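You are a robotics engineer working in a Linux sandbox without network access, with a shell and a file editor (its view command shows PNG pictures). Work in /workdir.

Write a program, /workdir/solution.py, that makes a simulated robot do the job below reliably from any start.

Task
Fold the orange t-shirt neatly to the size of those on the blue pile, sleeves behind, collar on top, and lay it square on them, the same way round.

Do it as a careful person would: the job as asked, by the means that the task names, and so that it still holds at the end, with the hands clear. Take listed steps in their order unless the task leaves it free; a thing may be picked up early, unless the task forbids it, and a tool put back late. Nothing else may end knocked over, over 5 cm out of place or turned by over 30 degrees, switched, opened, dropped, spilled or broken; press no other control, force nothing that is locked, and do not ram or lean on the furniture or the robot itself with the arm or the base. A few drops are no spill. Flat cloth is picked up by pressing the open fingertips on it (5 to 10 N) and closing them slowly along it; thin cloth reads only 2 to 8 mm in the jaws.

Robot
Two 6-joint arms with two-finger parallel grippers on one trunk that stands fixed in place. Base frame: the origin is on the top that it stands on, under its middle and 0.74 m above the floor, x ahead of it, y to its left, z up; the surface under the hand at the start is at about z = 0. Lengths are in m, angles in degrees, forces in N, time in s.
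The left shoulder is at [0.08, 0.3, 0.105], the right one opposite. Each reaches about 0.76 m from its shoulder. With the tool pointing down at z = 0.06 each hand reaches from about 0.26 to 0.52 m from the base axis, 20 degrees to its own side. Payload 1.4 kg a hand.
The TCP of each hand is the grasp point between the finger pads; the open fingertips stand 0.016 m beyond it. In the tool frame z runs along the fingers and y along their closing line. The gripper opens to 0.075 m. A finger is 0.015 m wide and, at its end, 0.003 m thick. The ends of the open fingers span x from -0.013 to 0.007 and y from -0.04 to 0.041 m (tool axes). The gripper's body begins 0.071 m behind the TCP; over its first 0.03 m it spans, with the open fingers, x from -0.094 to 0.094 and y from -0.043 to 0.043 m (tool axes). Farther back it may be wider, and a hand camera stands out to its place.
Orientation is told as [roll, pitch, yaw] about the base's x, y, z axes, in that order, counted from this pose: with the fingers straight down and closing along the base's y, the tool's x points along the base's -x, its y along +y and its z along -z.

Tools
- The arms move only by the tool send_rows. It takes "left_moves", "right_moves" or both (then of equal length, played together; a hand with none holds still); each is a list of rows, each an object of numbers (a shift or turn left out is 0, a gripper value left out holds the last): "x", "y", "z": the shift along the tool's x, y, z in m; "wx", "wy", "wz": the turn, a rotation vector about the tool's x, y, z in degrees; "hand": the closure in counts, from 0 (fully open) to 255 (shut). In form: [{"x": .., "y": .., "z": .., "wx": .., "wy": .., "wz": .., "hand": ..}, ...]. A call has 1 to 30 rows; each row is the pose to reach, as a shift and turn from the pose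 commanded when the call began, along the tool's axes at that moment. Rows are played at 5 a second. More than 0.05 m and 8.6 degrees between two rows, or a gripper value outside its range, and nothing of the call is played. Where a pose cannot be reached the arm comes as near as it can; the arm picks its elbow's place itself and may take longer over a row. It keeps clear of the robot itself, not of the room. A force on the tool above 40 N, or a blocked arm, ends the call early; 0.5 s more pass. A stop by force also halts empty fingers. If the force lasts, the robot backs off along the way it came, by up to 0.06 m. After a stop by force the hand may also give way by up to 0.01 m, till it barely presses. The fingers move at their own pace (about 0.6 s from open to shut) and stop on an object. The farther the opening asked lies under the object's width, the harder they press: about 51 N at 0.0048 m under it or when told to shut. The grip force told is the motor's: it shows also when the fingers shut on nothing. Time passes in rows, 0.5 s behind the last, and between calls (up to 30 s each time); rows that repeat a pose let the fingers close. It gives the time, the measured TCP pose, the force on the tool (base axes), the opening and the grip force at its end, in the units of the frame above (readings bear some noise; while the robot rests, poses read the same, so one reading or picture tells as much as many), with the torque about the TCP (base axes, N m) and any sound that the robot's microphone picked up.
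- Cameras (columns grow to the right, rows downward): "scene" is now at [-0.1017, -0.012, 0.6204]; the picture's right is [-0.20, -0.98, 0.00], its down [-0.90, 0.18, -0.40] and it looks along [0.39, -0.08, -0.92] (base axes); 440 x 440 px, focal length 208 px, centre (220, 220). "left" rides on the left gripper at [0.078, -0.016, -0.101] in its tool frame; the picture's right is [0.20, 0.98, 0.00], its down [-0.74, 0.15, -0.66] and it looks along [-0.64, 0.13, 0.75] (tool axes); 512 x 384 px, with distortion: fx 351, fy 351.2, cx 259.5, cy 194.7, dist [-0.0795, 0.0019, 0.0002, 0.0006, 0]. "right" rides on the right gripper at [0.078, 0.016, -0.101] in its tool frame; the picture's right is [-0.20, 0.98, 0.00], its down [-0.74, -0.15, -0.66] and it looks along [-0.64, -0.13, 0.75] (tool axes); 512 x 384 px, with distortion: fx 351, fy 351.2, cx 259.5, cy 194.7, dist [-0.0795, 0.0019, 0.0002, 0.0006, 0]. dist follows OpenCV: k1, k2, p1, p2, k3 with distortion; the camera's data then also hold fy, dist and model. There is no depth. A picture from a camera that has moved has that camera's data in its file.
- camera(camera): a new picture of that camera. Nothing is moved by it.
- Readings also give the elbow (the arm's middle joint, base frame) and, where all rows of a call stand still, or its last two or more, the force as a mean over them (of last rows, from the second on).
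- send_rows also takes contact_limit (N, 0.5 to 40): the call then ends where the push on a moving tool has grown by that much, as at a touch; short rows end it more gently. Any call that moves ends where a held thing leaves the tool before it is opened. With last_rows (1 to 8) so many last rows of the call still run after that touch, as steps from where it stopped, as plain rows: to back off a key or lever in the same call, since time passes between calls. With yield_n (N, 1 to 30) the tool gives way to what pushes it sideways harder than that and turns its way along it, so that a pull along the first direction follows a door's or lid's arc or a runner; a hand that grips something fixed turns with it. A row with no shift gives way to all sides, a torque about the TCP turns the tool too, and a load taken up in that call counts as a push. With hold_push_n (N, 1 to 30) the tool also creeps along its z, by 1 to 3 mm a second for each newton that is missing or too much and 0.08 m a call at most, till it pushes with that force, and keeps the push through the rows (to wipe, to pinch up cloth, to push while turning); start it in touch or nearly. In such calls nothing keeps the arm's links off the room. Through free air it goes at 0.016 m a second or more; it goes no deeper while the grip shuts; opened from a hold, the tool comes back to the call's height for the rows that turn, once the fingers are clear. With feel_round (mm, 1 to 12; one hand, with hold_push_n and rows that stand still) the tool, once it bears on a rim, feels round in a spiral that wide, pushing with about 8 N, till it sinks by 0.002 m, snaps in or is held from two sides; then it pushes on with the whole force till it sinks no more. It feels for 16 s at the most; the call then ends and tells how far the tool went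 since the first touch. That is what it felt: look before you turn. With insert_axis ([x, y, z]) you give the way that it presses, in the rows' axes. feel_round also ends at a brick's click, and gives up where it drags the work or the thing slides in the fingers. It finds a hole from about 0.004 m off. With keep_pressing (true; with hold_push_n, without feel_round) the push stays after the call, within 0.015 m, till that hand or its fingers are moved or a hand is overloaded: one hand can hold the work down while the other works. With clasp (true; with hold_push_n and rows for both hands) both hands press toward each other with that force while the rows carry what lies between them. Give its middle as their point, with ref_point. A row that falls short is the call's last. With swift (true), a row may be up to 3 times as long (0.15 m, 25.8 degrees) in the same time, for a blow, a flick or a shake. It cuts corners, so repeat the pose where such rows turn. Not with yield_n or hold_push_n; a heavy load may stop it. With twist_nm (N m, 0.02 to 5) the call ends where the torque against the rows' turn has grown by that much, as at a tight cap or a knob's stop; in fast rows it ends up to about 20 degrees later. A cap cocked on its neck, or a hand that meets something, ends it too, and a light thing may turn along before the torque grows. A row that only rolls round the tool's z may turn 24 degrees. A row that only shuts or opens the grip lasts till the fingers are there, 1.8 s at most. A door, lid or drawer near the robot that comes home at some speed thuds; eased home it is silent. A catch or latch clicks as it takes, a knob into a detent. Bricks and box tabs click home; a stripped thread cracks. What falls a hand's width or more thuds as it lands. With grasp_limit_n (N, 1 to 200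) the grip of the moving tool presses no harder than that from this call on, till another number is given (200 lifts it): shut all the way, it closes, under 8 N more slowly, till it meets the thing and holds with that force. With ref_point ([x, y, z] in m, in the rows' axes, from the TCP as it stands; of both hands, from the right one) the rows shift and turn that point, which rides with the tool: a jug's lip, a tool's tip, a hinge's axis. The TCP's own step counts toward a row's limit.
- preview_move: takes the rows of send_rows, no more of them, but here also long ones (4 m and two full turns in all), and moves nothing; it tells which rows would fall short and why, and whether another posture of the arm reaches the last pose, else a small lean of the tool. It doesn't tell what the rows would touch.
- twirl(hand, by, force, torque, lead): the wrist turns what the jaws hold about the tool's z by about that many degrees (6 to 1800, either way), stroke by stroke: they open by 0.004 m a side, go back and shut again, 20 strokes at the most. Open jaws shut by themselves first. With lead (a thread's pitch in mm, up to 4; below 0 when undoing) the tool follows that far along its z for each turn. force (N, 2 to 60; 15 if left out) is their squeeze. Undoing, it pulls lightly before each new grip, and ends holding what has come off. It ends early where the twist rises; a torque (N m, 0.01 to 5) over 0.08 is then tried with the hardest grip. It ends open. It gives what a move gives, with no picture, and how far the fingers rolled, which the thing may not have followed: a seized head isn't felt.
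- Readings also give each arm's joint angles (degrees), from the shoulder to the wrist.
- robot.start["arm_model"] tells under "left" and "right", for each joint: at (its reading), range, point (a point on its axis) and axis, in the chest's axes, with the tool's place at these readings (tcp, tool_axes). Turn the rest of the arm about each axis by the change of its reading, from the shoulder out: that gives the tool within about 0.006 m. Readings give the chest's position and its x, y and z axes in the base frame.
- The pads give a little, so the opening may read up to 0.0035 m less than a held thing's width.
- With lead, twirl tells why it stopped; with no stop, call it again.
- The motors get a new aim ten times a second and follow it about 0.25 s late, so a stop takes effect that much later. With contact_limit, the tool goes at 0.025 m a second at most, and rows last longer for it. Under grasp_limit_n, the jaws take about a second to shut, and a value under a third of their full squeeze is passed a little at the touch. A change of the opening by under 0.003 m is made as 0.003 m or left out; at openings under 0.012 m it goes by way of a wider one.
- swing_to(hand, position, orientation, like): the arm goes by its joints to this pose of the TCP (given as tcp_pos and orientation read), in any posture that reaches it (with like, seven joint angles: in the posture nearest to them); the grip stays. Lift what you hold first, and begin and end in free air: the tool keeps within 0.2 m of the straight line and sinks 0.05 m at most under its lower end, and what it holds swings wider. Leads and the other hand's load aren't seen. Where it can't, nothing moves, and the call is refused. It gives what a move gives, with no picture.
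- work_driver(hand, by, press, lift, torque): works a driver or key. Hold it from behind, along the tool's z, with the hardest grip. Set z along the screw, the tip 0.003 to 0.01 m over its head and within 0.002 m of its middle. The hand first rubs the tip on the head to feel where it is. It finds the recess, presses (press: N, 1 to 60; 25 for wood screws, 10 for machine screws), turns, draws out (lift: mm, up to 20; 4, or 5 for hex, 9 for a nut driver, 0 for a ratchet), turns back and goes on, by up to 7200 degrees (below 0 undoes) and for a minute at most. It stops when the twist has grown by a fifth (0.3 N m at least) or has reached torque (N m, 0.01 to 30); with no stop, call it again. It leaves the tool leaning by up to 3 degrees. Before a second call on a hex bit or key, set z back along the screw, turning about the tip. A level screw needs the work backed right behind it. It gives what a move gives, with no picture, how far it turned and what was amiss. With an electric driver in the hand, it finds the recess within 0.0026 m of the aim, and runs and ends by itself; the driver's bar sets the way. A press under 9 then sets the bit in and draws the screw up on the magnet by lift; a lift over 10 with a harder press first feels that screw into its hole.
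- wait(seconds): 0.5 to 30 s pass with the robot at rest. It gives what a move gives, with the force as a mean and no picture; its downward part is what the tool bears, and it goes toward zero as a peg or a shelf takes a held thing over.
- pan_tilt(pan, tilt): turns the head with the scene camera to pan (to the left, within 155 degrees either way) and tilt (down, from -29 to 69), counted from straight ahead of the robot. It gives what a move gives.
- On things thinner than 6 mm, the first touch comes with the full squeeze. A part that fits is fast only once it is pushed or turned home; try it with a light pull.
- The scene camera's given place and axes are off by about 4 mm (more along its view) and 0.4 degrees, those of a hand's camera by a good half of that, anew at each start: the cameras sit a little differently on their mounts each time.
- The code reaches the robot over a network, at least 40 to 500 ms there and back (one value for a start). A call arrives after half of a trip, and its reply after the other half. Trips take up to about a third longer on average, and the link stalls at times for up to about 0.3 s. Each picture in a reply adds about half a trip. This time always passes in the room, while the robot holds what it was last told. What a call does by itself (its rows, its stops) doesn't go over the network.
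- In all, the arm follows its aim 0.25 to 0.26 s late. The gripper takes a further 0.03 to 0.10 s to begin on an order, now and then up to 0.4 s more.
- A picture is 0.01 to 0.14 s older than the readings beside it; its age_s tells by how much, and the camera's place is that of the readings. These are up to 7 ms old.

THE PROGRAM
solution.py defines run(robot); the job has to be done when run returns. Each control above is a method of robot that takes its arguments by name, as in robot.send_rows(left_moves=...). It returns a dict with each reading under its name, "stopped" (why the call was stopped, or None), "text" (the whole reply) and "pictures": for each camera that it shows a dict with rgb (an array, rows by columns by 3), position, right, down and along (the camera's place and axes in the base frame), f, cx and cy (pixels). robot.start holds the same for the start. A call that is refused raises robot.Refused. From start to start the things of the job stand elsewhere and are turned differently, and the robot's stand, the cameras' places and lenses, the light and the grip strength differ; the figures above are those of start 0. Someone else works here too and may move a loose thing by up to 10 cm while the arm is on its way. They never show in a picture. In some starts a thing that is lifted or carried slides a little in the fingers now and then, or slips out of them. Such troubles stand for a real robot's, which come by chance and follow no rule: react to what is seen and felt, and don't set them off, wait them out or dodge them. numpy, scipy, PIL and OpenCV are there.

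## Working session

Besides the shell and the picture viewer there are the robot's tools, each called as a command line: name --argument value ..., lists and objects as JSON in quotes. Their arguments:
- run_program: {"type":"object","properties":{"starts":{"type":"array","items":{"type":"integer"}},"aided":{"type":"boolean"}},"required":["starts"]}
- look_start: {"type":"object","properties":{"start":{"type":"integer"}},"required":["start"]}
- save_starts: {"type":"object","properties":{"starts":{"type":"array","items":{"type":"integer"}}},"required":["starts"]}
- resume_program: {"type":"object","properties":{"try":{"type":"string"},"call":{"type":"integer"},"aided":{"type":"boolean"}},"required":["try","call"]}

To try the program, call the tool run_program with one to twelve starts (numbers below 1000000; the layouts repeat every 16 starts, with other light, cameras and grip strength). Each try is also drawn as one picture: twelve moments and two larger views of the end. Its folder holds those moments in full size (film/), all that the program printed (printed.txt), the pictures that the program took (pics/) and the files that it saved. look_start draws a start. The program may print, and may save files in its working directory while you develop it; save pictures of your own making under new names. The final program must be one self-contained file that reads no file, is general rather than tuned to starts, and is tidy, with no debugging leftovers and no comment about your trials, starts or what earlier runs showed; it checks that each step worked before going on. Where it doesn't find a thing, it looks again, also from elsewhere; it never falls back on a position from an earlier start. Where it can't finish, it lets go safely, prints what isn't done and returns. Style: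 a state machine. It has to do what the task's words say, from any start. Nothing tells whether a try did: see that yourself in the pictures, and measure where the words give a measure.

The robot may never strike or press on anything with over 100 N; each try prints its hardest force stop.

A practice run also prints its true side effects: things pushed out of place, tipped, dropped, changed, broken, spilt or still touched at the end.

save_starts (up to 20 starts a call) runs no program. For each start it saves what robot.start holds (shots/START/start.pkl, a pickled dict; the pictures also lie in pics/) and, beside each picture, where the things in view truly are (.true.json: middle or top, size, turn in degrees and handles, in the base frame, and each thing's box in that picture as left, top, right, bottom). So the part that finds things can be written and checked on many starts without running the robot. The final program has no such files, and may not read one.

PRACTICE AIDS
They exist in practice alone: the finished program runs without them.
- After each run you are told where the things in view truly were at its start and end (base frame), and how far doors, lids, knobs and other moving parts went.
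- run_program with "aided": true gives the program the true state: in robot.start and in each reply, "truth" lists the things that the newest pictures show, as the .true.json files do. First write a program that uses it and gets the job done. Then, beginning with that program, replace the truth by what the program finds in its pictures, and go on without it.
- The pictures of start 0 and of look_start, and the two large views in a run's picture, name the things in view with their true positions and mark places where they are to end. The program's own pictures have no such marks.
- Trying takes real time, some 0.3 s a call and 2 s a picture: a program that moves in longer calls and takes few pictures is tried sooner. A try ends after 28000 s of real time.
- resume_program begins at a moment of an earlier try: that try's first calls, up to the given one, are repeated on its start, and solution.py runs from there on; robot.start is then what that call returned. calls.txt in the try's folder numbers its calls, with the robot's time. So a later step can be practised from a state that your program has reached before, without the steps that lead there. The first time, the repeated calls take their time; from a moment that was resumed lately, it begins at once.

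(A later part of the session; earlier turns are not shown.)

```bash
cd /workdir; wc -l src/*; cat src/f_job.py
```

```text
   380 src/a_arm.py
   136 src/b_see.py
   239 src/c_things.py
   301 src/d_moves.py
   223 src/e_plan.py
   177 src/e_tocarry.py
   385 src/f_job.py
  1841 total


# ---------------------------------------------------------------- the job

HEAD_POSES = ((0, 55), (30, 55), (-30, 55), (0, 38))
CORNER_BITE = 0.028
HEAP_AREA = 0.042
FLAT_SCORE, FOLD_SCORE = 0.97, 0.8          # metres of outline that fit: on a flat shirt, and enough for the first fold
STRIP_SIZE = (0.39, 0.46), (0.158, 0.205)   # lengths and widths that are good enough
PACKET_SIZE = (0.205, 0.252), (0.165, 0.213)
CURLED_LENGTH = 0.215                       # a shorter packet may have its collar curled back
EDGE_MISS, COLLAR_ASIDE = 0.023, 0.03       # at most this far from the pile's edges, and from the packet's middle
MOST_LAYS, MOST_SLIDES, MOST_CARRIES, MOST_ADJUSTMENTS, MOST_TROUBLES = 50, 3, 3, 3, 24


class Take:
    """A way to take the shirt up: the state that does it, the grips, and where the shirt is then laid."""

    def __init__(self, state, grips, lay, patch, hold=None, trusts=None):
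        self.state, self.grips, self.lay, self.patch, self.hold, self.trusts = state, grips, lay, patch, hold, trusts
        self.spots = [grip.spot for grip in grips.values()]

    def feasible(self, hands):
        line = self.spots[0] - self.spots[-1]
        turn = self.lay.slant - heading(-left_of(line)) if line.any() else 0.0
        try:
            choose_frames(hands, self.grips, self.lay.ends(np.linalg.norm(line)), turn)
        except Trouble:
            return False
        return True

    def repeats(self, missed):
        return any(len(old) == len(self.spots) and np.abs(np.subtract(old, self.spots)).max() < 0.02 for old in missed)


def kind_of(hold):
    return "top" if hold in TOP_HOLDS else "hem" if hold in HEM_HOLDS else hold


class Job:
    """The state machine: each state is a method that does one step and returns the next state."""

    def __init__(self, robot):
        self.robot, self.table = robot, Table()
        self.hands = Hands(robot, self.table)
        self.head = self.planner = self.picture = self.shirt = self.take = self.packet = self.way = None
        self.floor = 0.0                    # the height of what the shirt lies on
        self.down = None                    # the way from collar to hem, where the last step tells it
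        self.missed = []                    # spots at which the cloth, as it lies now, could not be pinched
        self.ends = []                      # where the hands last let go, and how surely each held a corner
        self.fold_error = 0.0               # how much too far out the first fold has come to lie at the shoulder
        self.holds_used, self.troubled = [], []
        self.lays = self.slides = self.carries = 0
        self.resume = self.assess

    # ---- looking

    def look(self):
        """A top view of the shirt with the hands out of the way; the head turns till shirt and pile are both seen."""
        park(self.hands)
        for head in HEAD_POSES:
            if head != self.head:
                self.robot.pan_tilt(pan=head[0], tilt=head[1])
                self.head = head
            self.take_picture()
            cloth = MAP_XY[orange_patch(top_view(self.picture, self.table.pile_top))]
            if self.table.pile is not None and len(cloth) * CELL ** 2 > 0.005:
                if self.planner is None or np.linalg.norm(self.table.pile.centre - self.planner.pile.centre) > 0.02:
                    self.planner, pile = Planner(self.hands), self.table.pile
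                    self.robot.note("pile", pile.centre.round(3), np.degrees(heading(pile.axis)).round(), pile.length, pile.width, self.table.far, self.table.edge, self.table.room)  # DBG
                self.floor = self.table.floor(cloth.mean(0))
                return top_view(self.picture, self.floor + CLOTH_TOP)
        raise Trouble("the shirt or the pile is not to be seen")

    def take_picture(self):
        self.picture, table = self.hands.picture("scene"), self.table
        if table.pile is None:
            measure_table(table, self.picture)
            table.pile = find_pile(self.picture, table.pile_top)
        else:
            table.pile = track_pile(self.picture, table.pile, table.pile_top)

    def goal(self):
        """The packet's place on the pile; its axis points away from the collar."""
        return self.packet.moved(self.table.pile.centre, -self.table.pile.axis)

    # ---- getting the shirt flat

    def assess(self):
        """Chooses the best thing to do with the shirt as it lies, of those that the arms can do."""
        view = self.look()
        self.shirt = Shirt(view, self.table, self.down)
        if self.shirt.score < 0.55 and self.down is not None:
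            self.shirt, self.down = Shirt(view, self.table), None
        shirt = self.shirt  # DBG
        self.robot.note("FIT %.2f up %d exp %d" % (shirt.score, shirt.face_up, self.down is not None), [float(round(shirt.shows(uv, 0.05), 2)) for uv in HANDLES], "hem %.2f" % shirt.shows([0, SHIRT_LENGTH], 0.15, 0.022))  # DBG
        self.lays, self.slides, self.carries = self.lays + 1, 0, 0
        if self.lays > MOST_LAYS:
            return self.give_up
        handles, doubts = self.open_handles()
        for self.take in itertools.chain(self.takes_to_fold(handles, doubts), self.takes_to_turn(handles, doubts), self.takes_to_spread()):
            if not self.take.repeats(self.missed) and self.take.feasible(self.hands):
                save_top(self.robot, view, "%s%s_%.2f%s" % (self.take.state.__name__[:4], "" if self.take.hold is None else "%d%d" % self.take.hold, shirt.score, "U" if shirt.face_up else "D"), self.take.spots, [shirt.point(SHIRT_OUTLINE)] if shirt.score > 0.55 else [])  # DBG
                return self.take.state
        self.missed = []
        raise Trouble("no hand can get at the shirt")

    def open_handles(self):
        """Grips for the shoulders, hem corners and sleeves, and how much it tells against each that it doesn't lie open."""
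        shirt, corners, handles, doubts = self.shirt, corners_of(self.shirt.patch), {}, {}
        hem_open = shirt.shows([0, SHIRT_LENGTH], 0.15, within=0.022 if shirt.score < FOLD_SCORE else 0.036)
        for k, uv in enumerate(HANDLES):
            if not corners or shirt.score < (0.55 if self.down is not None else 0.6 if k in HEMS else 0.66):
                continue
            if k in SHOULDERS:
                spots = shirt.point(uv + np.outer(np.arange(0, 0.05, 0.005), [0, 1]))
                covered = (sample(shirt.depth, spots) > 0.012) & (self.table.inside(spots) > 0.01)
                grip = Grip(spots[covered.argmax()], shirt.down)
                doubt = 6 * (0.8 - shirt.shows(uv, 0.045)) if covered.any() else BARRED
            else:
                grips = [Grip(tip + CORNER_BITE * inward, inward) for tip, inward, _ in corners]
                astray = [np.linalg.norm(grip.spot - shirt.point(uv)) for grip in grips]
                grip = grips[np.argmin(astray)]
                doubt = max(100 * (min(astray) - 0.04), 8 * (0.5 - hem_open)) if k in HEMS else 100 * (min(astray) - 0.06)
            if doubt <= np.clip(15 * (shirt.score - 0.68), 0, 3.5):
                handles[k], doubts[k] = grip, max(doubt, 0)
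        return handles, doubts

    def takes_to_fold(self, handles, doubts):
        shirt, planner = self.shirt, self.planner
        shoulder, sleeve = np.array([FOLD_HOLD[0] - [self.fold_error, 0], SLEEVE_HOLD]) * [planner.first_side, 1]
        hem = HEMS[planner.first_side > 0]
        leniency = 0.02 * self.lays
        self.robot.note("fold? hem", doubts.get(hem), "shoulder %.2f sleeve %.2f" % (shirt.shows(shoulder, 0.06), shirt.shows(sleeve, 0.08, within=0.025)))  # DBG
        if (shirt.face_up and shirt.score > FOLD_SCORE and doubts.get(hem, BARRED) <= leniency
                and min(shirt.shows(shoulder, 0.06), shirt.shows(sleeve, 0.08, within=0.025)) > 0.75 - leniency):
            grips = planner.by_hand([Grip(shirt.point(shoulder), shirt.across, opening=0.04, slack=15, border=False), handles[hem]])
            if planner.pair_cost(*(grip.spot for grip in grips)) < 3 + 5 * leniency:
                yield Take(self.fold_first_side, dict(zip(SIDES, grips)), planner.fold_lay, shirt.patch)

    def takes_to_turn(self, handles, doubts):
        """Two of the handles, those first that lead to the first fold soonest and haven't just been tried."""
        costs = {}
        for hold, to_go in self.planner.to_go.items():
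            if set(hold) <= set(handles):
                costs[hold] = to_go + self.planner.pair_cost(*(handles[k].spot for k in hold)) + sum(doubts[k] for k in hold)
                costs[hold] += 14 * max(0, FLAT_SCORE - self.shirt.score) * (hold in SIDE_HOLDS)
                repeats = [kind_of(used) == kind_of(hold) for used in self.holds_used[-2:]]
                costs[hold] += 0.8 * self.holds_used[-8:].count(hold) + 3 * any(repeats[-1:]) + BARRED * (sum(repeats) == 2)
        self.robot.note("holds", {k: float(c.round(1)) for k, c in costs.items() if c < BARRED}, "doubts", {k: round(float(c), 1) for k, c in doubts.items()})  # DBG
        for hold in sorted(costs, key=costs.get):
            if costs[hold] < BARRED:
                yield Take(self.turn_over, {side: handles[k] for side, k in zip(SIDES, hold)}, self.planner.best_lay[hold],
                           self.shirt.patch, hold=hold)

    def takes_to_spread(self):
        """Two points far apart that are likely corners of the shirt, or else one that a hand can get."""
        heaped = self.shirt.patch.sum() * CELL ** 2 < HEAP_AREA
        patch = orange_patch(top_view(self.picture, self.floor + HEAP_TOP)) if heaped else self.shirt.patch
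        tips, inwards, sharpness = map(np.array, zip(*corners_of(patch)))
        bite, opening, rise = (0.035, 0.065, 0.002) if heaped else (CORNER_BITE, 0.048, 0.0)
        grips = [Grip(spot, inward, opening, floor=self.table.floor(spot) + rise) for spot, inward in zip(tips + bite * inwards, inwards)]
        hung = distance_to_segment(tips, self.ends[0][0], self.ends[-1][0] + 1e-6) if self.ends else np.ones(len(tips))
        trusts, fresh = 0.3 * sharpness + 0.7 * hung / hung.max(), np.ones(len(tips), bool)
        for end, trust in self.ends:
            held = np.linalg.norm(tips - end, axis=1) < 0.06
            trusts[held], fresh[held] = trust * (0.8 + 0.2 * sharpness[held]), False
        merits = {}
        for i, j in itertools.permutations(range(len(grips)), 2):
            span = np.linalg.norm(grips[i].spot - grips[j].spot)
            if span > 0.12 and (fresh[i] or fresh[j]):
                merits[("left", i), ("right", j)] = (trusts[i] + trusts[j] + min(span, 0.45)
                                                     - 0.5 * self.planner.pair_cost(grips[i].spot, grips[j].spot))
        for side, k in itertools.product(SIDES, range(len(grips))):
            merits[(side, k),] = trusts[k] - 2 - 0.3 * sample(self.planner.pinching[side], grips[k].spot)
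        for picks in sorted(merits, key=merits.get, reverse=True):
            yield Take(self.spread, {side: grips[k] for side, k in picks}, self.planner.usual_lay, None if heaped else patch,
                       trusts=[trusts[k] for _, k in picks])

    def pick_up(self):
        self.missed.append(self.take.spots)
        pinch(self.hands, self.take.grips, self.take.patch)
        self.ends, self.missed, self.down = [], [], None
        return Held(self.hands, tuple(self.take.grips))

    def spread(self):
        """Hangs the cloth up by two of its corners and lays it out."""
        held = self.pick_up()
        held.hang(self.take.lay, 0.43, 0.04)
        wide, depth = held.span > 0.455, loose_depth(held.span)
        lay, held.span = self.planner.loose_lay(held.span)
        held.lay_down(lay, depth)
        let_go(self.hands, held.sides)
        self.ends = [(lay.ends(held.span)[side], trust * (0.95 if wide else 0.55)) for side, trust in zip(held.sides, self.take.trusts)]
        self.holds_used.append(None)
        return self.assess

    def turn_over(self):
        """Hangs the shirt up by two of its handles and lays it down flat."""
        lay, points = self.take.lay, HANDLES[list(self.take.hold)]
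        held = self.pick_up()
        self.holds_used.append(self.take.hold)
        held.hang(lay, hanging_depth(points), 0.015)
        held.lay_down(lay, hanging_depth(points))
        let_go(self.hands, SIDES)
        self.ends, self.down = [(end, 0.6) for end in lay.ends(held.span).values()], lay.way(points, [0, 1])
        return self.assess

    # ---- folding

    def fold_first_side(self):
        """Hangs the shirt up by the first fold's line and lays it face down, that side on its back."""
        lay, hold = self.take.lay, self.planner.fold_hold
        held = self.pick_up()
        self.holds_used = []
        held.hang(lay, hanging_depth(hold), 0.008)
        held.lay_down(lay, hanging_depth(hold))
        self.down, hem_hand = lay.way(hold, [0, 1]), other(self.planner.collar_hand)
        fold_over(self.hands, lay.way(hold, [-self.planner.first_side, 0]), {hem_hand: HEM_HOLD[0] - STRIP_WIDTH / 2 - 0.004})
        let_go(self.hands, SIDES)
        return self.fold_second_side

    def fold_second_side(self):
        """Takes the far sleeve and hem corner and turns that side over."""
        view, planner = self.look(), self.planner
        shirt, mirror = Shirt(view, self.table, self.down, face_up=False), [planner.first_side, 1]
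        u, v = (shirt.own(outline_of(shirt.patch)) * mirror).T
        on_edge, ends = (u > 0.04) & (v > 0.06) & (v < 0.39), np.array([0.05, 0.41])
        edge = np.polyval(np.polyfit(v[on_edge], u[on_edge], 1), ends) if on_edge.sum() > 50 else 0 * ends
        line = shirt.point(np.c_[edge - edge.mean() / 2 - 0.75 * STRIP_WIDTH, ends] * mirror)
        sleeve, hem = np.argmax(-u - (v > 0.22)), np.argmax(v - u)
        spots = shirt.point(np.array([[u[sleeve] + 0.028, v[sleeve]], [u[hem] + 0.02, v[hem] - 0.014]]) * mirror)
        self.robot.note("FOLD1 fit %.2f" % shirt.score, "edge", edge.round(3), "sleeve %.3f %.3f hem %.3f %.3f" % (u[sleeve], v[sleeve], u[hem], v[hem]))  # DBG
        save_top(self.robot, view, "second_%.2f" % shirt.score, spots, [shirt.point(SHIRT_OUTLINE), line])  # DBG
        errors = edge - FOLD_EDGE
        if (shirt.score < 0.72 or not -0.18 < u[hem] < -0.13 or v[hem] < 0.39
                or shirt.shows(SLEEVE_HOLD * [-planner.first_side, 1], 0.07, within=0.015) < 0.75):
            return self.assess
        if (np.abs(errors) > [0.02, 0.03]).any():
            self.fold_error = np.clip(self.fold_error + 0.5 * errors[0], -0.012, 0.012)
            return self.assess
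        self.down, inward, across = shirt.down, planner.first_side * shirt.across, left_of(unit(line[1] - line[0]))
        grips = {side: Grip(spot, inward, opening=0.04, slack=45) for side, spot in zip(SIDES, planner.by_hand(spots))}
        choose_frames(self.hands, grips, {side: grip.spot + STRIP_WIDTH * inward for side, grip in grips.items()})
        reach = {side: abs((grip.spot - line[0]) @ across) for side, grip in grips.items()}
        pinch(self.hands, grips, shirt.patch)
        fold_over(self.hands, inward, reach)
        let_go(self.hands, SIDES)
        return self.fold_across

    def fold_across(self):
        """Takes the strip's shoulders and carries them back to its hem, which brings the collar on top."""
        view = self.look()
        strip = Folded(self.picture, [0.008], -self.down)
        self.robot.note("STRIP", strip.centre.round(3), np.degrees(heading(strip.axis)).round(), "%.3f x %.3f fill %.2f over %.3f" % (strip.length, strip.width, strip.fill, strip.overhang))  # DBG
        save_top(self.robot, view, "strip", [], [strip.corners()[[0, 1, 2, 3, 0]]])  # DBG
        if not strip.neat(*STRIP_SIZE):
            return self.assess
        self.down = -strip.axis
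        grips, ends, rolls, frames = choose_crossing(self.hands, self.planner, strip)
        spots = np.array([grips[side].spot for side in SIDES])
        goals = sight_goals(self.hands, trial_paths(ends[:, 1], frames, self.down), strip.patch)
        pinch(self.hands, grips, strip.patch)
        errors = np.stack([[grips[side].spot for side in SIDES] - spots, goals - ends[:, 1]], 1)
        ways = (cross_paths(grips, ends + shifts + nearer * strip.axis, rolls, frames)
                for shifts in (errors, errors * [[0], [1]], errors - errors.mean(0), 0) for nearer in (0, 0.02, 0.04))
        self.hands.follow(self.hands.first_open(ways), step=0.035)
        let_go(self.hands, SIDES, gap=0.035)
        return self.smooth

    def smooth(self):
        """Strokes the upper half toward the collar, which may have curled back."""
        view = self.look()
        packet = find_packet(self.picture, 0.0, -self.down)
        self.robot.note("CROSSED %.3f x %.3f fill %.2f over %.3f" % (packet.length, packet.width, packet.fill, packet.overhang))  # DBG
        save_top(self.robot, view, "crossed", [], [packet.corners()[[0, 1, 2, 3, 0]]])  # DBG
        if packet.length > CURLED_LENGTH:
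            return self.inspect
        start, end = (packet.point(packet.length / 2 - way, 0) for way in (0.125, 0.255))
        side = min(SIDES, key=lambda side: sample(self.planner.reach[side], np.array([start, end])).sum())
        grip = Grip(start, left_of(packet.axis), opening=0.055, slack=10, border=False)
        choose_frames(self.hands, {side: grip}, {side: end})
        stroke(self.hands, side, grip, end, 0.0, 0.008)
        return self.inspect

    # ---- laying it on the pile

    def inspect(self):
        """Measures the packet where it lies: the job is done, or it has to be moved, or folded anew."""
        view = self.look()
        self.packet = packet = find_packet(self.picture, self.floor, -self.down)
        self.down, pile = -packet.axis, self.table.pile
        miss = np.abs(pile.own(packet.corners()) - pile.own(pile.corners()[[2, 3, 0, 1]])).max()
        self.robot.note("PACKET %.3f x %.3f fill %.2f over %.3f" % (packet.length, packet.width, packet.fill, packet.overhang), "print", print_shows(view, orange_patch(view)), "miss %.3f" % miss, "off", self.goal().own(packet.centre).round(3), "turn %.0f" % np.degrees(nearest_turn(heading(packet.axis) - heading(-pile.axis), 0)))  # DBG
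        save_top(self.robot, top_view(self.picture, self.floor + 0.014), "packet", [], [packet.corners()[[0, 1, 2, 3, 0]], pile.corners()[[0, 1, 2, 3, 0]]])  # DBG
        self.robot.note("COLLAR %.3f" % collar_aside(view, packet))  # DBG
        if packet.neat(*PACKET_SIZE) and print_shows(view, orange_patch(view)) and collar_aside(view, packet) < COLLAR_ASIDE:
            if miss < EDGE_MISS:
                return self.finish
            if not self.floor and self.carries < MOST_CARRIES:
                self.way = choose_carry(self.hands, self.planner, packet, self.goal(), self.slides < MOST_SLIDES)
                return self.carry if isinstance(self.way, Carry) else self.slide
        self.down = None
        return self.assess

    def slide(self):
        """Slides the packet over the table to where both hands can take it up well."""
        slide, self.slides = self.way, self.slides + 1
        stroke(self.hands, slide.side, slide.grip, slide.place.centre, slide.turn, -0.008)
        self.down = -slide.place.axis
        return self.inspect

    def carry(self):
        """Carries the packet onto the pile, and sets it right there, as the scene camera sees it, before it lets go."""
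        carry = self.way
        pinch(self.hands, carry.grips, self.packet.patch, PACKET_LEVELS)
        self.carries, self.down = self.carries + 1, -carry.goal.axis
        carry.bring()
        for _ in range(MOST_ADJUSTMENTS):
            picture = self.hands.picture("scene")
            seen = seen_on_pile(picture, arm_pixels(picture, self.hands), carry.goal, self.table.pile_top)
            self.robot.note("SEEN", carry.goal.own(seen.centre).round(3), "%.0f" % np.degrees(nearest_turn(heading(seen.axis) - heading(carry.goal.axis), 0))); true_pose(self.robot)  # DBG
            if np.abs(seen.corners() - carry.goal.corners()).max() < 0.012 or not carry.adjust(seen):
                break
        let_go(self.hands, SIDES, gap=0.035)
        return self.inspect

    # ---- endings and troubles

    def finish(self):
        print("The shirt is folded and lies square on the pile.")

    def after_trouble(self, state):
        """The state to go to when this one has failed; the later steps are tried again if the cloth still allows it."""
        self.troubled.append((state, self.lays))
        if state == self.give_up:
            return None
        if state != self.recover:
            again = {self.fold_second_side: state, self.fold_across: state, self.smooth: state, self.slide: self.inspect,
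                     self.carry: self.inspect, self.inspect: self.inspect}
            self.resume = again.get(state, self.assess) if self.troubled.count(self.troubled[-1]) < 3 else self.assess
        return self.recover if len(self.troubled) < MOST_TROUBLES else self.give_up

    def recover(self):
        self.put_down()
        return self.resume

    def give_up(self):
        print("Not done: the shirt does not lie neatly folded on the pile.")
        self.put_down()
        park(self.hands)

    def put_down(self):
        """Lays down what the hands hold and opens them."""
        hands = self.hands
        holding = tuple(side for side in SIDES if hands.holds(side))
        height = max((hands.tip(side)[2] for side in holding), default=0)
        try:
            if height > 0.2:
                park(hands, [side for side in SIDES if side not in holding])
                held = Held(hands, holding)
                lay, held.span = self.planner.loose_lay(held.span)
                held.lay_down(lay, np.clip(height - HANG_CLEAR, 0.3, 0.42))
            elif holding:
                spots = {side: hands.tip(side)[:2] for side in holding}
                hands.follow({side: [(at(spot, self.table.floor(spot) + 0.025), None, None)] for side, spot in spots.items()})
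        finally:
            hands.follow({side: [(hands.tip(side) + [0, 0, 0.003], None, FULL_OPENING)] * 3 for side in SIDES})


def run(robot):
    robot = Spy(robot)  # DBG
    job = Job(robot)
    state = job.assess
    while state is not None:
        robot.note("STATE", state.__name__)  # DBG
        if robot.clock > TIME_CAP and state == job.assess: print("CAP"); break  # DBG
        try:
            state = state()
        except (Trouble, robot.r.Refused) as trouble:
            robot.note("TROUBLE", trouble)  # DBG
            print(f"{state.__name__}: {trouble}")
            state = job.after_trouble(state)
        except Exception:  # DBG
            robot.note("EXC", traceback.format_exc()); print("EXC"); break  # DBG
```

```bash
cd /workdir; cat src/e_tocarry.py; cat dev/mk.sh dev/cap.py dev/dbg.py dev/ed.py
```

```text
# ---------------------------------------------------------------- carrying the folded shirt onto the pile

CARRY_BITE = np.array([0.036, 0.026])       # from the packet's closed end and its side to a grip
# The hands' height, how far before their places they come into line, and from where to where behind them the cloth is low.
# The lower they stay, the better the packet's flaps stay shut; only the highest take it over the pile's top.
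CARRIES = np.array([[0.1, 0.22, 0.005, 0.15], [0.15, 0.19, 0.03, 0.11], [0.17, 0.19, 0.025, 0.08], [0.19, 0.19, 0.015, 0.055],
                    [0.245, 0.22, 0.005, 0.02], [0.245, 0.19, 0.005, 0.02]])
LIFT = np.array([[0.05, 0.007, 0], [0.11, 0.022, 10], [0.15, 0.047, 20], [0.19, 0.085, 25], [0.245, 0.12, 25]])     # height, way back, lean
LANDING = np.array([[0.103, 0.135, 22], [0.088, 0.09, 22], [0.063, 0.052, 20], [0.04, 0.026, 15], [0.02, 0.003, 10]])
HOP = np.array([[0.05, 0.015, 15], [0.085, 0.032, 20], [0.05, 0.021, 15], [0.02, 0.003, 10]])
TAUT = 0.014
FAR_RAISE = (0.5, 0.66), (0.0, 0.03)        # by its reach: a hand that has to lean stays higher, to keep off the packet
GATHERED = 0.012                            # the pinch draws the closed end in by this much
MOST_CARRY_ROWS = 68
POSTS = np.array([[0.06, 0.3], [0.06, -0.3], [0.01, 0]])


def closed_corners(packet, goal):
    """Where the hands hold the packet; each takes the corner that suits its reach at the goal."""
    def spots(body, way):
        return {side: body.point(body.length / 2 - CARRY_BITE[0], way * sign * (body.width / 2 - CARRY_BITE[1])) for side, sign in SIGN.items()}

    return spots(packet, min((1, -1), key=lambda way: max(np.linalg.norm(spot - ARM_BASE[side]) for side, spot in spots(goal, way).items())))


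def between(start, end, count):
    """The bodies on the way from one to the other, along a new first axis."""
    t = np.linspace(0, 1, count).reshape(-1, *[1] * max(start.axis.ndim, end.axis.ndim))
    turn = nearest_turn(heading(end.axis) - heading(start.axis), 0)
    return start.moved(start.centre + t * (end.centre - start.centre), direction(heading(start.axis) + t[..., 0] * turn))


def hand_line(spots, axis, back):
    """The line between the two hands as a body with no length, drawn back from these spots."""
    line = spots["left"] - spots["right"]
    ahead = -left_of(line) * np.sign((-left_of(line) * axis).sum(-1, keepdims=True))
    return Oblong((spots["left"] + spots["right"]) / 2 - back * axis, ahead, 0.0, np.linalg.norm(line, axis=-1).mean())


def carrying_costs(planner, places, goal, height, entry, nearest, trail):
    """For each place of the packet: the cost of taking it up there and bringing it into line with the pile."""
    spots = closed_corners(places, goal)
    lines = between(hand_line(spots, places.axis, np.interp(height, *LIFT.T[:2])),
                    hand_line(closed_corners(goal, goal), goal.axis, entry - GATHERED), 8)
    hanging = np.array([lines.point(-back, across) for back in (nearest, 0.85 * trail) for across in (-0.09, -0.03, 0.03, 0.09)])
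    steps = np.diff(lines.point(-trail, 0), axis=0)
    costs = 1.5 * np.linalg.norm(steps, axis=-1).sum(0) + 25 * (height - CARRIES[0, 0]) + 10 * max(0, 0.24 - trail - entry)
    if height < CARRIES[-1, 0]:
        costs += 15 * np.maximum(0, -(steps * lines.axis[1:]).sum(-1)).sum(0)
        costs += 100 * np.maximum(0, 0.005 - planner.pile.distance(hanging)).max((0, 1))
        costs += 20 * np.maximum(0, -sample(planner.clear, hanging)).max((0, 1))
    costs += 60 * np.maximum(0, 0.05 - np.linalg.norm(hanging[..., None, :] - POSTS, axis=-1)).max((0, 1, 3))
    costs += 0.4 * nearest_turn(heading(places.axis) - heading(goal.axis), 0) ** 2
    return costs + planner.pair_cost(spots["left"], spots["right"])


def sliding_costs(planner, packet, places):
    """For each hand and place: the cost of sliding the packet there."""
    ways = between(packet, places, 6)
    rim = np.array([ways.point(*spot)[1:] for spot in packet.own(points_along(packet.corners(), 0.04))])
    costs = 1 + 2 * np.linalg.norm(places.centre - packet.centre, axis=-1) + 0.3 * nearest_turn(heading(places.axis) - heading(packet.axis), 0) ** 2
    costs += 60 * np.maximum(0, 0.025 - sample(planner.clear, rim)).max((0, 1)) + 40 * np.maximum(0, 0.015 - sample(planner.inside, rim)).max((0, 1))
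    return {side: costs + 0.5 * sample(planner.pinching[side], ways.centre).max(0) for side in SIDES}


class Carry:
    """Both hands hold the corners of the packet's closed end up, so that the collar end trails behind them."""

    def __init__(self, hands, packet, goal, height, entry):
        self.hands, self.packet, self.goal, self.height, self.entry = hands, packet, goal, height, entry
        self.spots = closed_corners(packet, goal)
        self.signs = {side: np.sign(packet.own(spot)[1]) for side, spot in self.spots.items()}
        self.ends = closed_corners(goal.moved(goal.point(GATHERED, 0), goal.axis), goal)
        options = []
        for flips in itertools.product((-90, 90), repeat=2):
            self.grips = {side: Grip(spot, -direction(heading(packet.axis) + self.signs[side] * np.radians(25)),
                                     opening=0.055, slack=30, thick=True, flips=[flip])
                          for (side, spot), flip in zip(self.spots.items(), flips)}
            with contextlib.suppress(Trouble):
                options.append((self._cost(), self.grips))
        if not options:
            raise Trouble("the hands cannot carry the shirt from there")
        self.grips = min(options, key=lambda option: option[0])[1]

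    def _cost(self):
        """Of the grips, of the way, and of how far the wrists have to twist the corners."""
        cost = choose_frames(self.hands, self.grips, self.ends, nearest_turn(heading(self.goal.axis) - heading(self.packet.axis), 0))
        paths = self._paths(self._way())
        rows = self.hands.plan({side: [grip.pose(grip.opening, 0.12), grip.pose(grip.opening, 3 * PRESS_Z), grip.pose(0, 3 * PRESS_Z)]
                                + paths[side] for side, grip in self.grips.items()})
        if len(rows["left"]) > MOST_CARRY_ROWS:
            raise Trouble("a wrist would have to turn round on the way")
        twists = [Rotation.from_matrix(rows[side][-1][1].T @ paths[side][-1][1]).magnitude() for side in SIDES]
        self.hands.robot.note("flips", [g.flips for g in self.grips.values()], "%.2f" % cost, np.degrees(twists).round(), len(rows["left"]))  # DBG
        return cost + np.square(twists).sum() + 0.02 * len(rows["left"])

    def _line(self, back):
        return hand_line({side: grip.spot for side, grip in self.grips.items()}, self.packet.axis, back)

    def _on_pile(self, rows):
        return [(hand_line(self.ends, self.goal.axis, back), self.hands.table.pile_top + z, lean) for z, back, lean in rows]

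    def _way(self):
        lift = np.vstack([LIFT[LIFT[:, 0] < self.height], resampled(LIFT, LIFT[:, 0], [self.height])])
        stations = [(self._line(back), z, lean) for z, back, lean in lift]
        last, lean = hand_line(self.ends, self.goal.axis, self.entry), lift[-1, 2]
        way = between(stations[-1][0], last, 6)
        stations += [(last.moved(centre, axis), self.height, lean) for centre, axis in zip(way.centre[1:], way.axis[1:])]
        return stations + [(last, np.clip(self.height, 0.14, 0.18), 22)] + self._on_pile(LANDING)

    def _paths(self, stations):
        """A station gives the hands' line, its height, and how far the fingertips lean toward the collar."""
        paths = {side: [] for side in SIDES}
        for (line, z, lean), side in itertools.product(stations, SIDES):
            spot = line.point(0, self.signs[side] * (line.width / 2 + TAUT))
            turn = turned(at(left_of(line.axis), 0), np.radians(lean)) @ turned(UPRIGHT, heading(line.axis) - heading(self._line(0).axis))
            raised = np.interp(np.linalg.norm(spot - ARM_BASE[side]), *FAR_RAISE)
            paths[side].append((at(spot, z + raised), turn @ self.grips[side].frame, None))
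        return paths

    def _go(self, stations):
        self.hands.follow(self._paths(stations), step=0.035)
        if not all(map(self.hands.holds, SIDES)):
            raise Trouble("the shirt slipped out of the fingers")

    def bring(self):
        """Up, across into line with the pile, and down over its edge, which keeps the cloth in tension."""
        self.ends = {side: end + self.grips[side].spot - self.spots[side] for side, end in self.ends.items()}
        self._go(self._way())

    def adjust(self, seen):
        """Takes most of the packet's weight and lays it down again, moved from where it is seen toward the goal."""
        turn = np.clip(0.7 * nearest_turn(heading(self.goal.axis) - heading(seen.axis), 0), -0.1, 0.1)
        wanted = seen.moved(self.goal.point(max(self.goal.own(seen.centre)[0], 0), 0), direction(heading(seen.axis) + turn))
        ends = self.ends
        for share in (1, 0.6, 0.3):
            self.ends = {side: end + share * (wanted.point(*seen.own(end)) - end) for side, end in ends.items()}
            if self.hands.can_follow(self._paths(self._on_pile(HOP))):
                self._go(self._on_pile(HOP))
                return True
        return False


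class Slide:
    """One hand presses on the packet's middle and takes it along over the table."""

    def __init__(self, hands, side, packet, place):
        self.hands, self.side, self.place = hands, side, place
        self.turn = 1.1 * nearest_turn(heading(place.axis) - heading(packet.axis), 0)
        self.grip = Grip(packet.centre, packet.axis, opening=0.07, border=False)
        choose_frames(hands, {side: self.grip}, {side: place.centre}, self.turn)
        hands.plan({side: [self.grip.pose(0.07, z) for z in (0.12, 0.01)] + brushing(self.grip, place.centre, self.turn, 0.0)})


def choose_carry(hands, planner, packet, goal, may_slide):
    """A carry from where the packet lies, or else a slide to a place that suits a carry better."""
    x, y, turn = (values.ravel() for values in np.meshgrid(
        np.arange(0.12, 0.56, 0.02), np.arange(-0.36, 0.37, 0.02), np.radians(np.arange(-100, 101, 10))))
    places = packet.moved(np.vstack([packet.centre, np.c_[x, y]]), np.vstack([packet.axis, direction(heading(goal.axis) + turn)]))
    sliding = sliding_costs(planner, packet, places)
    costs = np.array([carrying_costs(planner, places, goal, *how) for how in CARRIES])
    carrying = costs.copy()  # DBG
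    costs[:, 1:] += np.minimum(*sliding.values())[1:] + (0 if may_slide else np.inf)
    for _ in range(min(30, np.isfinite(costs).sum())):
        how, k = np.unravel_index(costs.argmin(), costs.shape)
        place, side = packet.moved(places.centre[k], places.axis[k]), min(SIDES, key=lambda side: sliding[side][k])
        try:
            carry = Carry(hands, place, goal, *CARRIES[how, :2])
            hands.robot.note("CARRY", k and side, place.centre.round(3), np.degrees(heading(place.axis)).round(), "z", CARRIES[how], "cost %.1f (carry %.1f, as is %.1f)" % (costs[how, k], carrying[how, k], carrying[:, 0].min()), "tilts", [int(np.degrees(np.arccos(-f[2, 2]))) for f in [g.frame for g in carry.grips.values()]], "tries", _)  # DBG
            return Slide(hands, side, packet, place) if k else carry
        except Trouble as trouble:
            hands.robot.note("no carry", k and side, place.centre.round(3), np.degrees(heading(place.axis)).round(), CARRIES[how], trouble)  # DBG
            near = (np.linalg.norm(places.centre - place.centre, axis=1) < 0.035) & (places.axis @ place.axis > 0.96)
            costs[how] += np.where(near, np.inf, 0.1)
    raise Trouble("the hands cannot carry the shirt to the pile")
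#!/bin/bash
cd /workdir; cat src/*.py dev/dbg.py "$@" > solution.py; python3 -c "import ast;ast.parse(open('solution.py').read())"; date
TIME_CAP=680
import sys,os,time,pickle,warnings,traceback,json
warnings.simplefilter('ignore')
START=int(''.join(ch for ch in os.getcwd().split('start')[-1].split('_')[0] if ch.isdigit()) or 0) if 'start' in os.getcwd() else -1
class Spy:
    def __init__(s,r): s.r=r; s.start=r.start; s.n=0; s.log=open('log.txt','w'); s.truth=r.start.get('truth'); s.t0=time.time(); s.clock=0
    def note(s,*a): print('#%d t%.0f'%(s.n,s.clock),*a,file=s.log,flush=True)
    def __getattr__(s,name):
        def f(**k):
            s.n+=1
            try: r=getattr(s.r,name)(**k)
            except Exception as e:
                print(s.n,name,'REFUSED',e,file=s.log,flush=True); raise
            s.clock=r.get('clock',s.clock)
            if r.get('truth') is not None: s.truth=r['truth']
            msg=''
            if 'left_tcp_pos' in r:
                for h in ('left','right'):
                    if h+'_moves' in k or k.get('hand')==h: msg+=' %s %s F%s w%.4f g%.0f'%(h[0].upper(),r[h+'_tcp_pos'],r[h+'_ft_force'],r[h+'_gripper_width'],r[h+'_grip_force'])
                if name=='send_rows': msg+=' n=%d'%len(k.get('left_moves') or k.get('right_moves'))
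            if r.get('stopped'): msg+=' STOP '+str(r['stopped'])
            if name=='send_rows':
                extra=[l for l in r['text'].split('\n') if not l.startswith(('left_','right_','chest','clock','head pan','left joints allow','right joints allow'))]
                if extra: msg+=' | '+' | '.join(extra)
            if name=='camera':
                pickle.dump({'pic':r['pictures'][k['camera']],'truth':r.get('truth'),'read':{a:b for a,b in r.items() if a.startswith(('left_','right_'))}},open('cam%03d.pkl'%s.n,'wb'))
                msg+=' '+k['camera']
                for t in r.get('truth') or []:
                    if 'orange' in t['name']: msg+=' oc %s neck %s open %s top %s'%(t.get('own_corners'),t.get('neck'),t.get('lies_open'),t.get('top_z'))
            print('  %d %s t%.1f w%.0f%s'%(s.n,name,s.clock,time.time()-s.t0,msg),file=s.log,flush=True)
            return r
        return f
    def tee(s):
        t=[x for x in s.truth or [] if 'orange' in x['name']]
        return t[0] if t else None
def save_top(spy,view,tag,pts=(),lines=(),truth=True):
    im=np.ascontiguousarray(view[...,::-1]).copy()
    t=spy.tee() if truth else None
    if t and 'own_corners' in t:
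        for p,c,l in zip(t['own_corners']+[t['neck']],[(0,255,0)]*2+[(255,255,0)]*2+[(255,0,255)],'01234'):
            cv2.circle(im,tuple(int(v) for v in to_cell(np.array(p[:2]))),3,c,-1)
    for p in pts: cv2.drawMarker(im,tuple(int(v) for v in to_cell(np.array(p[:2]))),(0,0,255),cv2.MARKER_CROSS,9,1)
    for l in lines: cv2.polylines(im,[to_cell(np.array(l)[:,:2]).round().astype(np.int32)],False,(255,255,255),1)
    cv2.imwrite('t%03d_%s.jpg'%(spy.n,tag),im[50:410,50:550],[cv2.IMWRITE_JPEG_QUALITY,92])
def true_pose(robot):
    t=robot.tee()
    if not t or 'corners' not in t: return
    c=np.array(t['corners'])[:,:2]; n=np.array(t['neck'])[:2]; m=c.mean(0)
    e=[c[1]-c[0]+c[2]-c[3],c[2]-c[1]+c[3]-c[0]]; e=max(e+[-e[0],-e[1]],key=lambda v:unit(v)@(m-n)); w=abs((c[2]-c[0])@left_of(unit(e)))
    b=max([x for x in robot.start['truth']+robot.truth if 'blue' in x['name']][::-1],key=lambda x:x['centre'][2]>0.02); ax=direction(np.radians(b['yaw']+90)); ax*=np.sign(ax@e); P=Oblong(b['centre'][:2],ax,0.229,0.189)
    robot.note('TRUE mid',P.own(m).round(3),'turn %.0f'%np.degrees(nearest_turn(heading(e)-heading(ax),0)),'size %.3f x %.3f'%(np.linalg.norm(e)/2,w),'neck',P.own(n).round(3),'top',t['top_z'],'pile',b['centre'][:2],b['yaw'])
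import glob
def _p(f): return '/workdir/'+f if '.' in f else glob.glob('/workdir/src/'+f+'*.py')[0]
def sub(f,a,b):
    f=_p(f); s=open(f).read(); assert s.count(a)==1,(f,s.count(a),a); open(f,'w').write(s.replace(a,b))
def cut(f,a,b,new):
    """replace from the start of a up to (not including) b"""
    f=_p(f); s=open(f).read(); i=s.index(a); j=s.index(b,i) if b else len(s); open(f,'w').write(s[:i]+new+s[j:])
```

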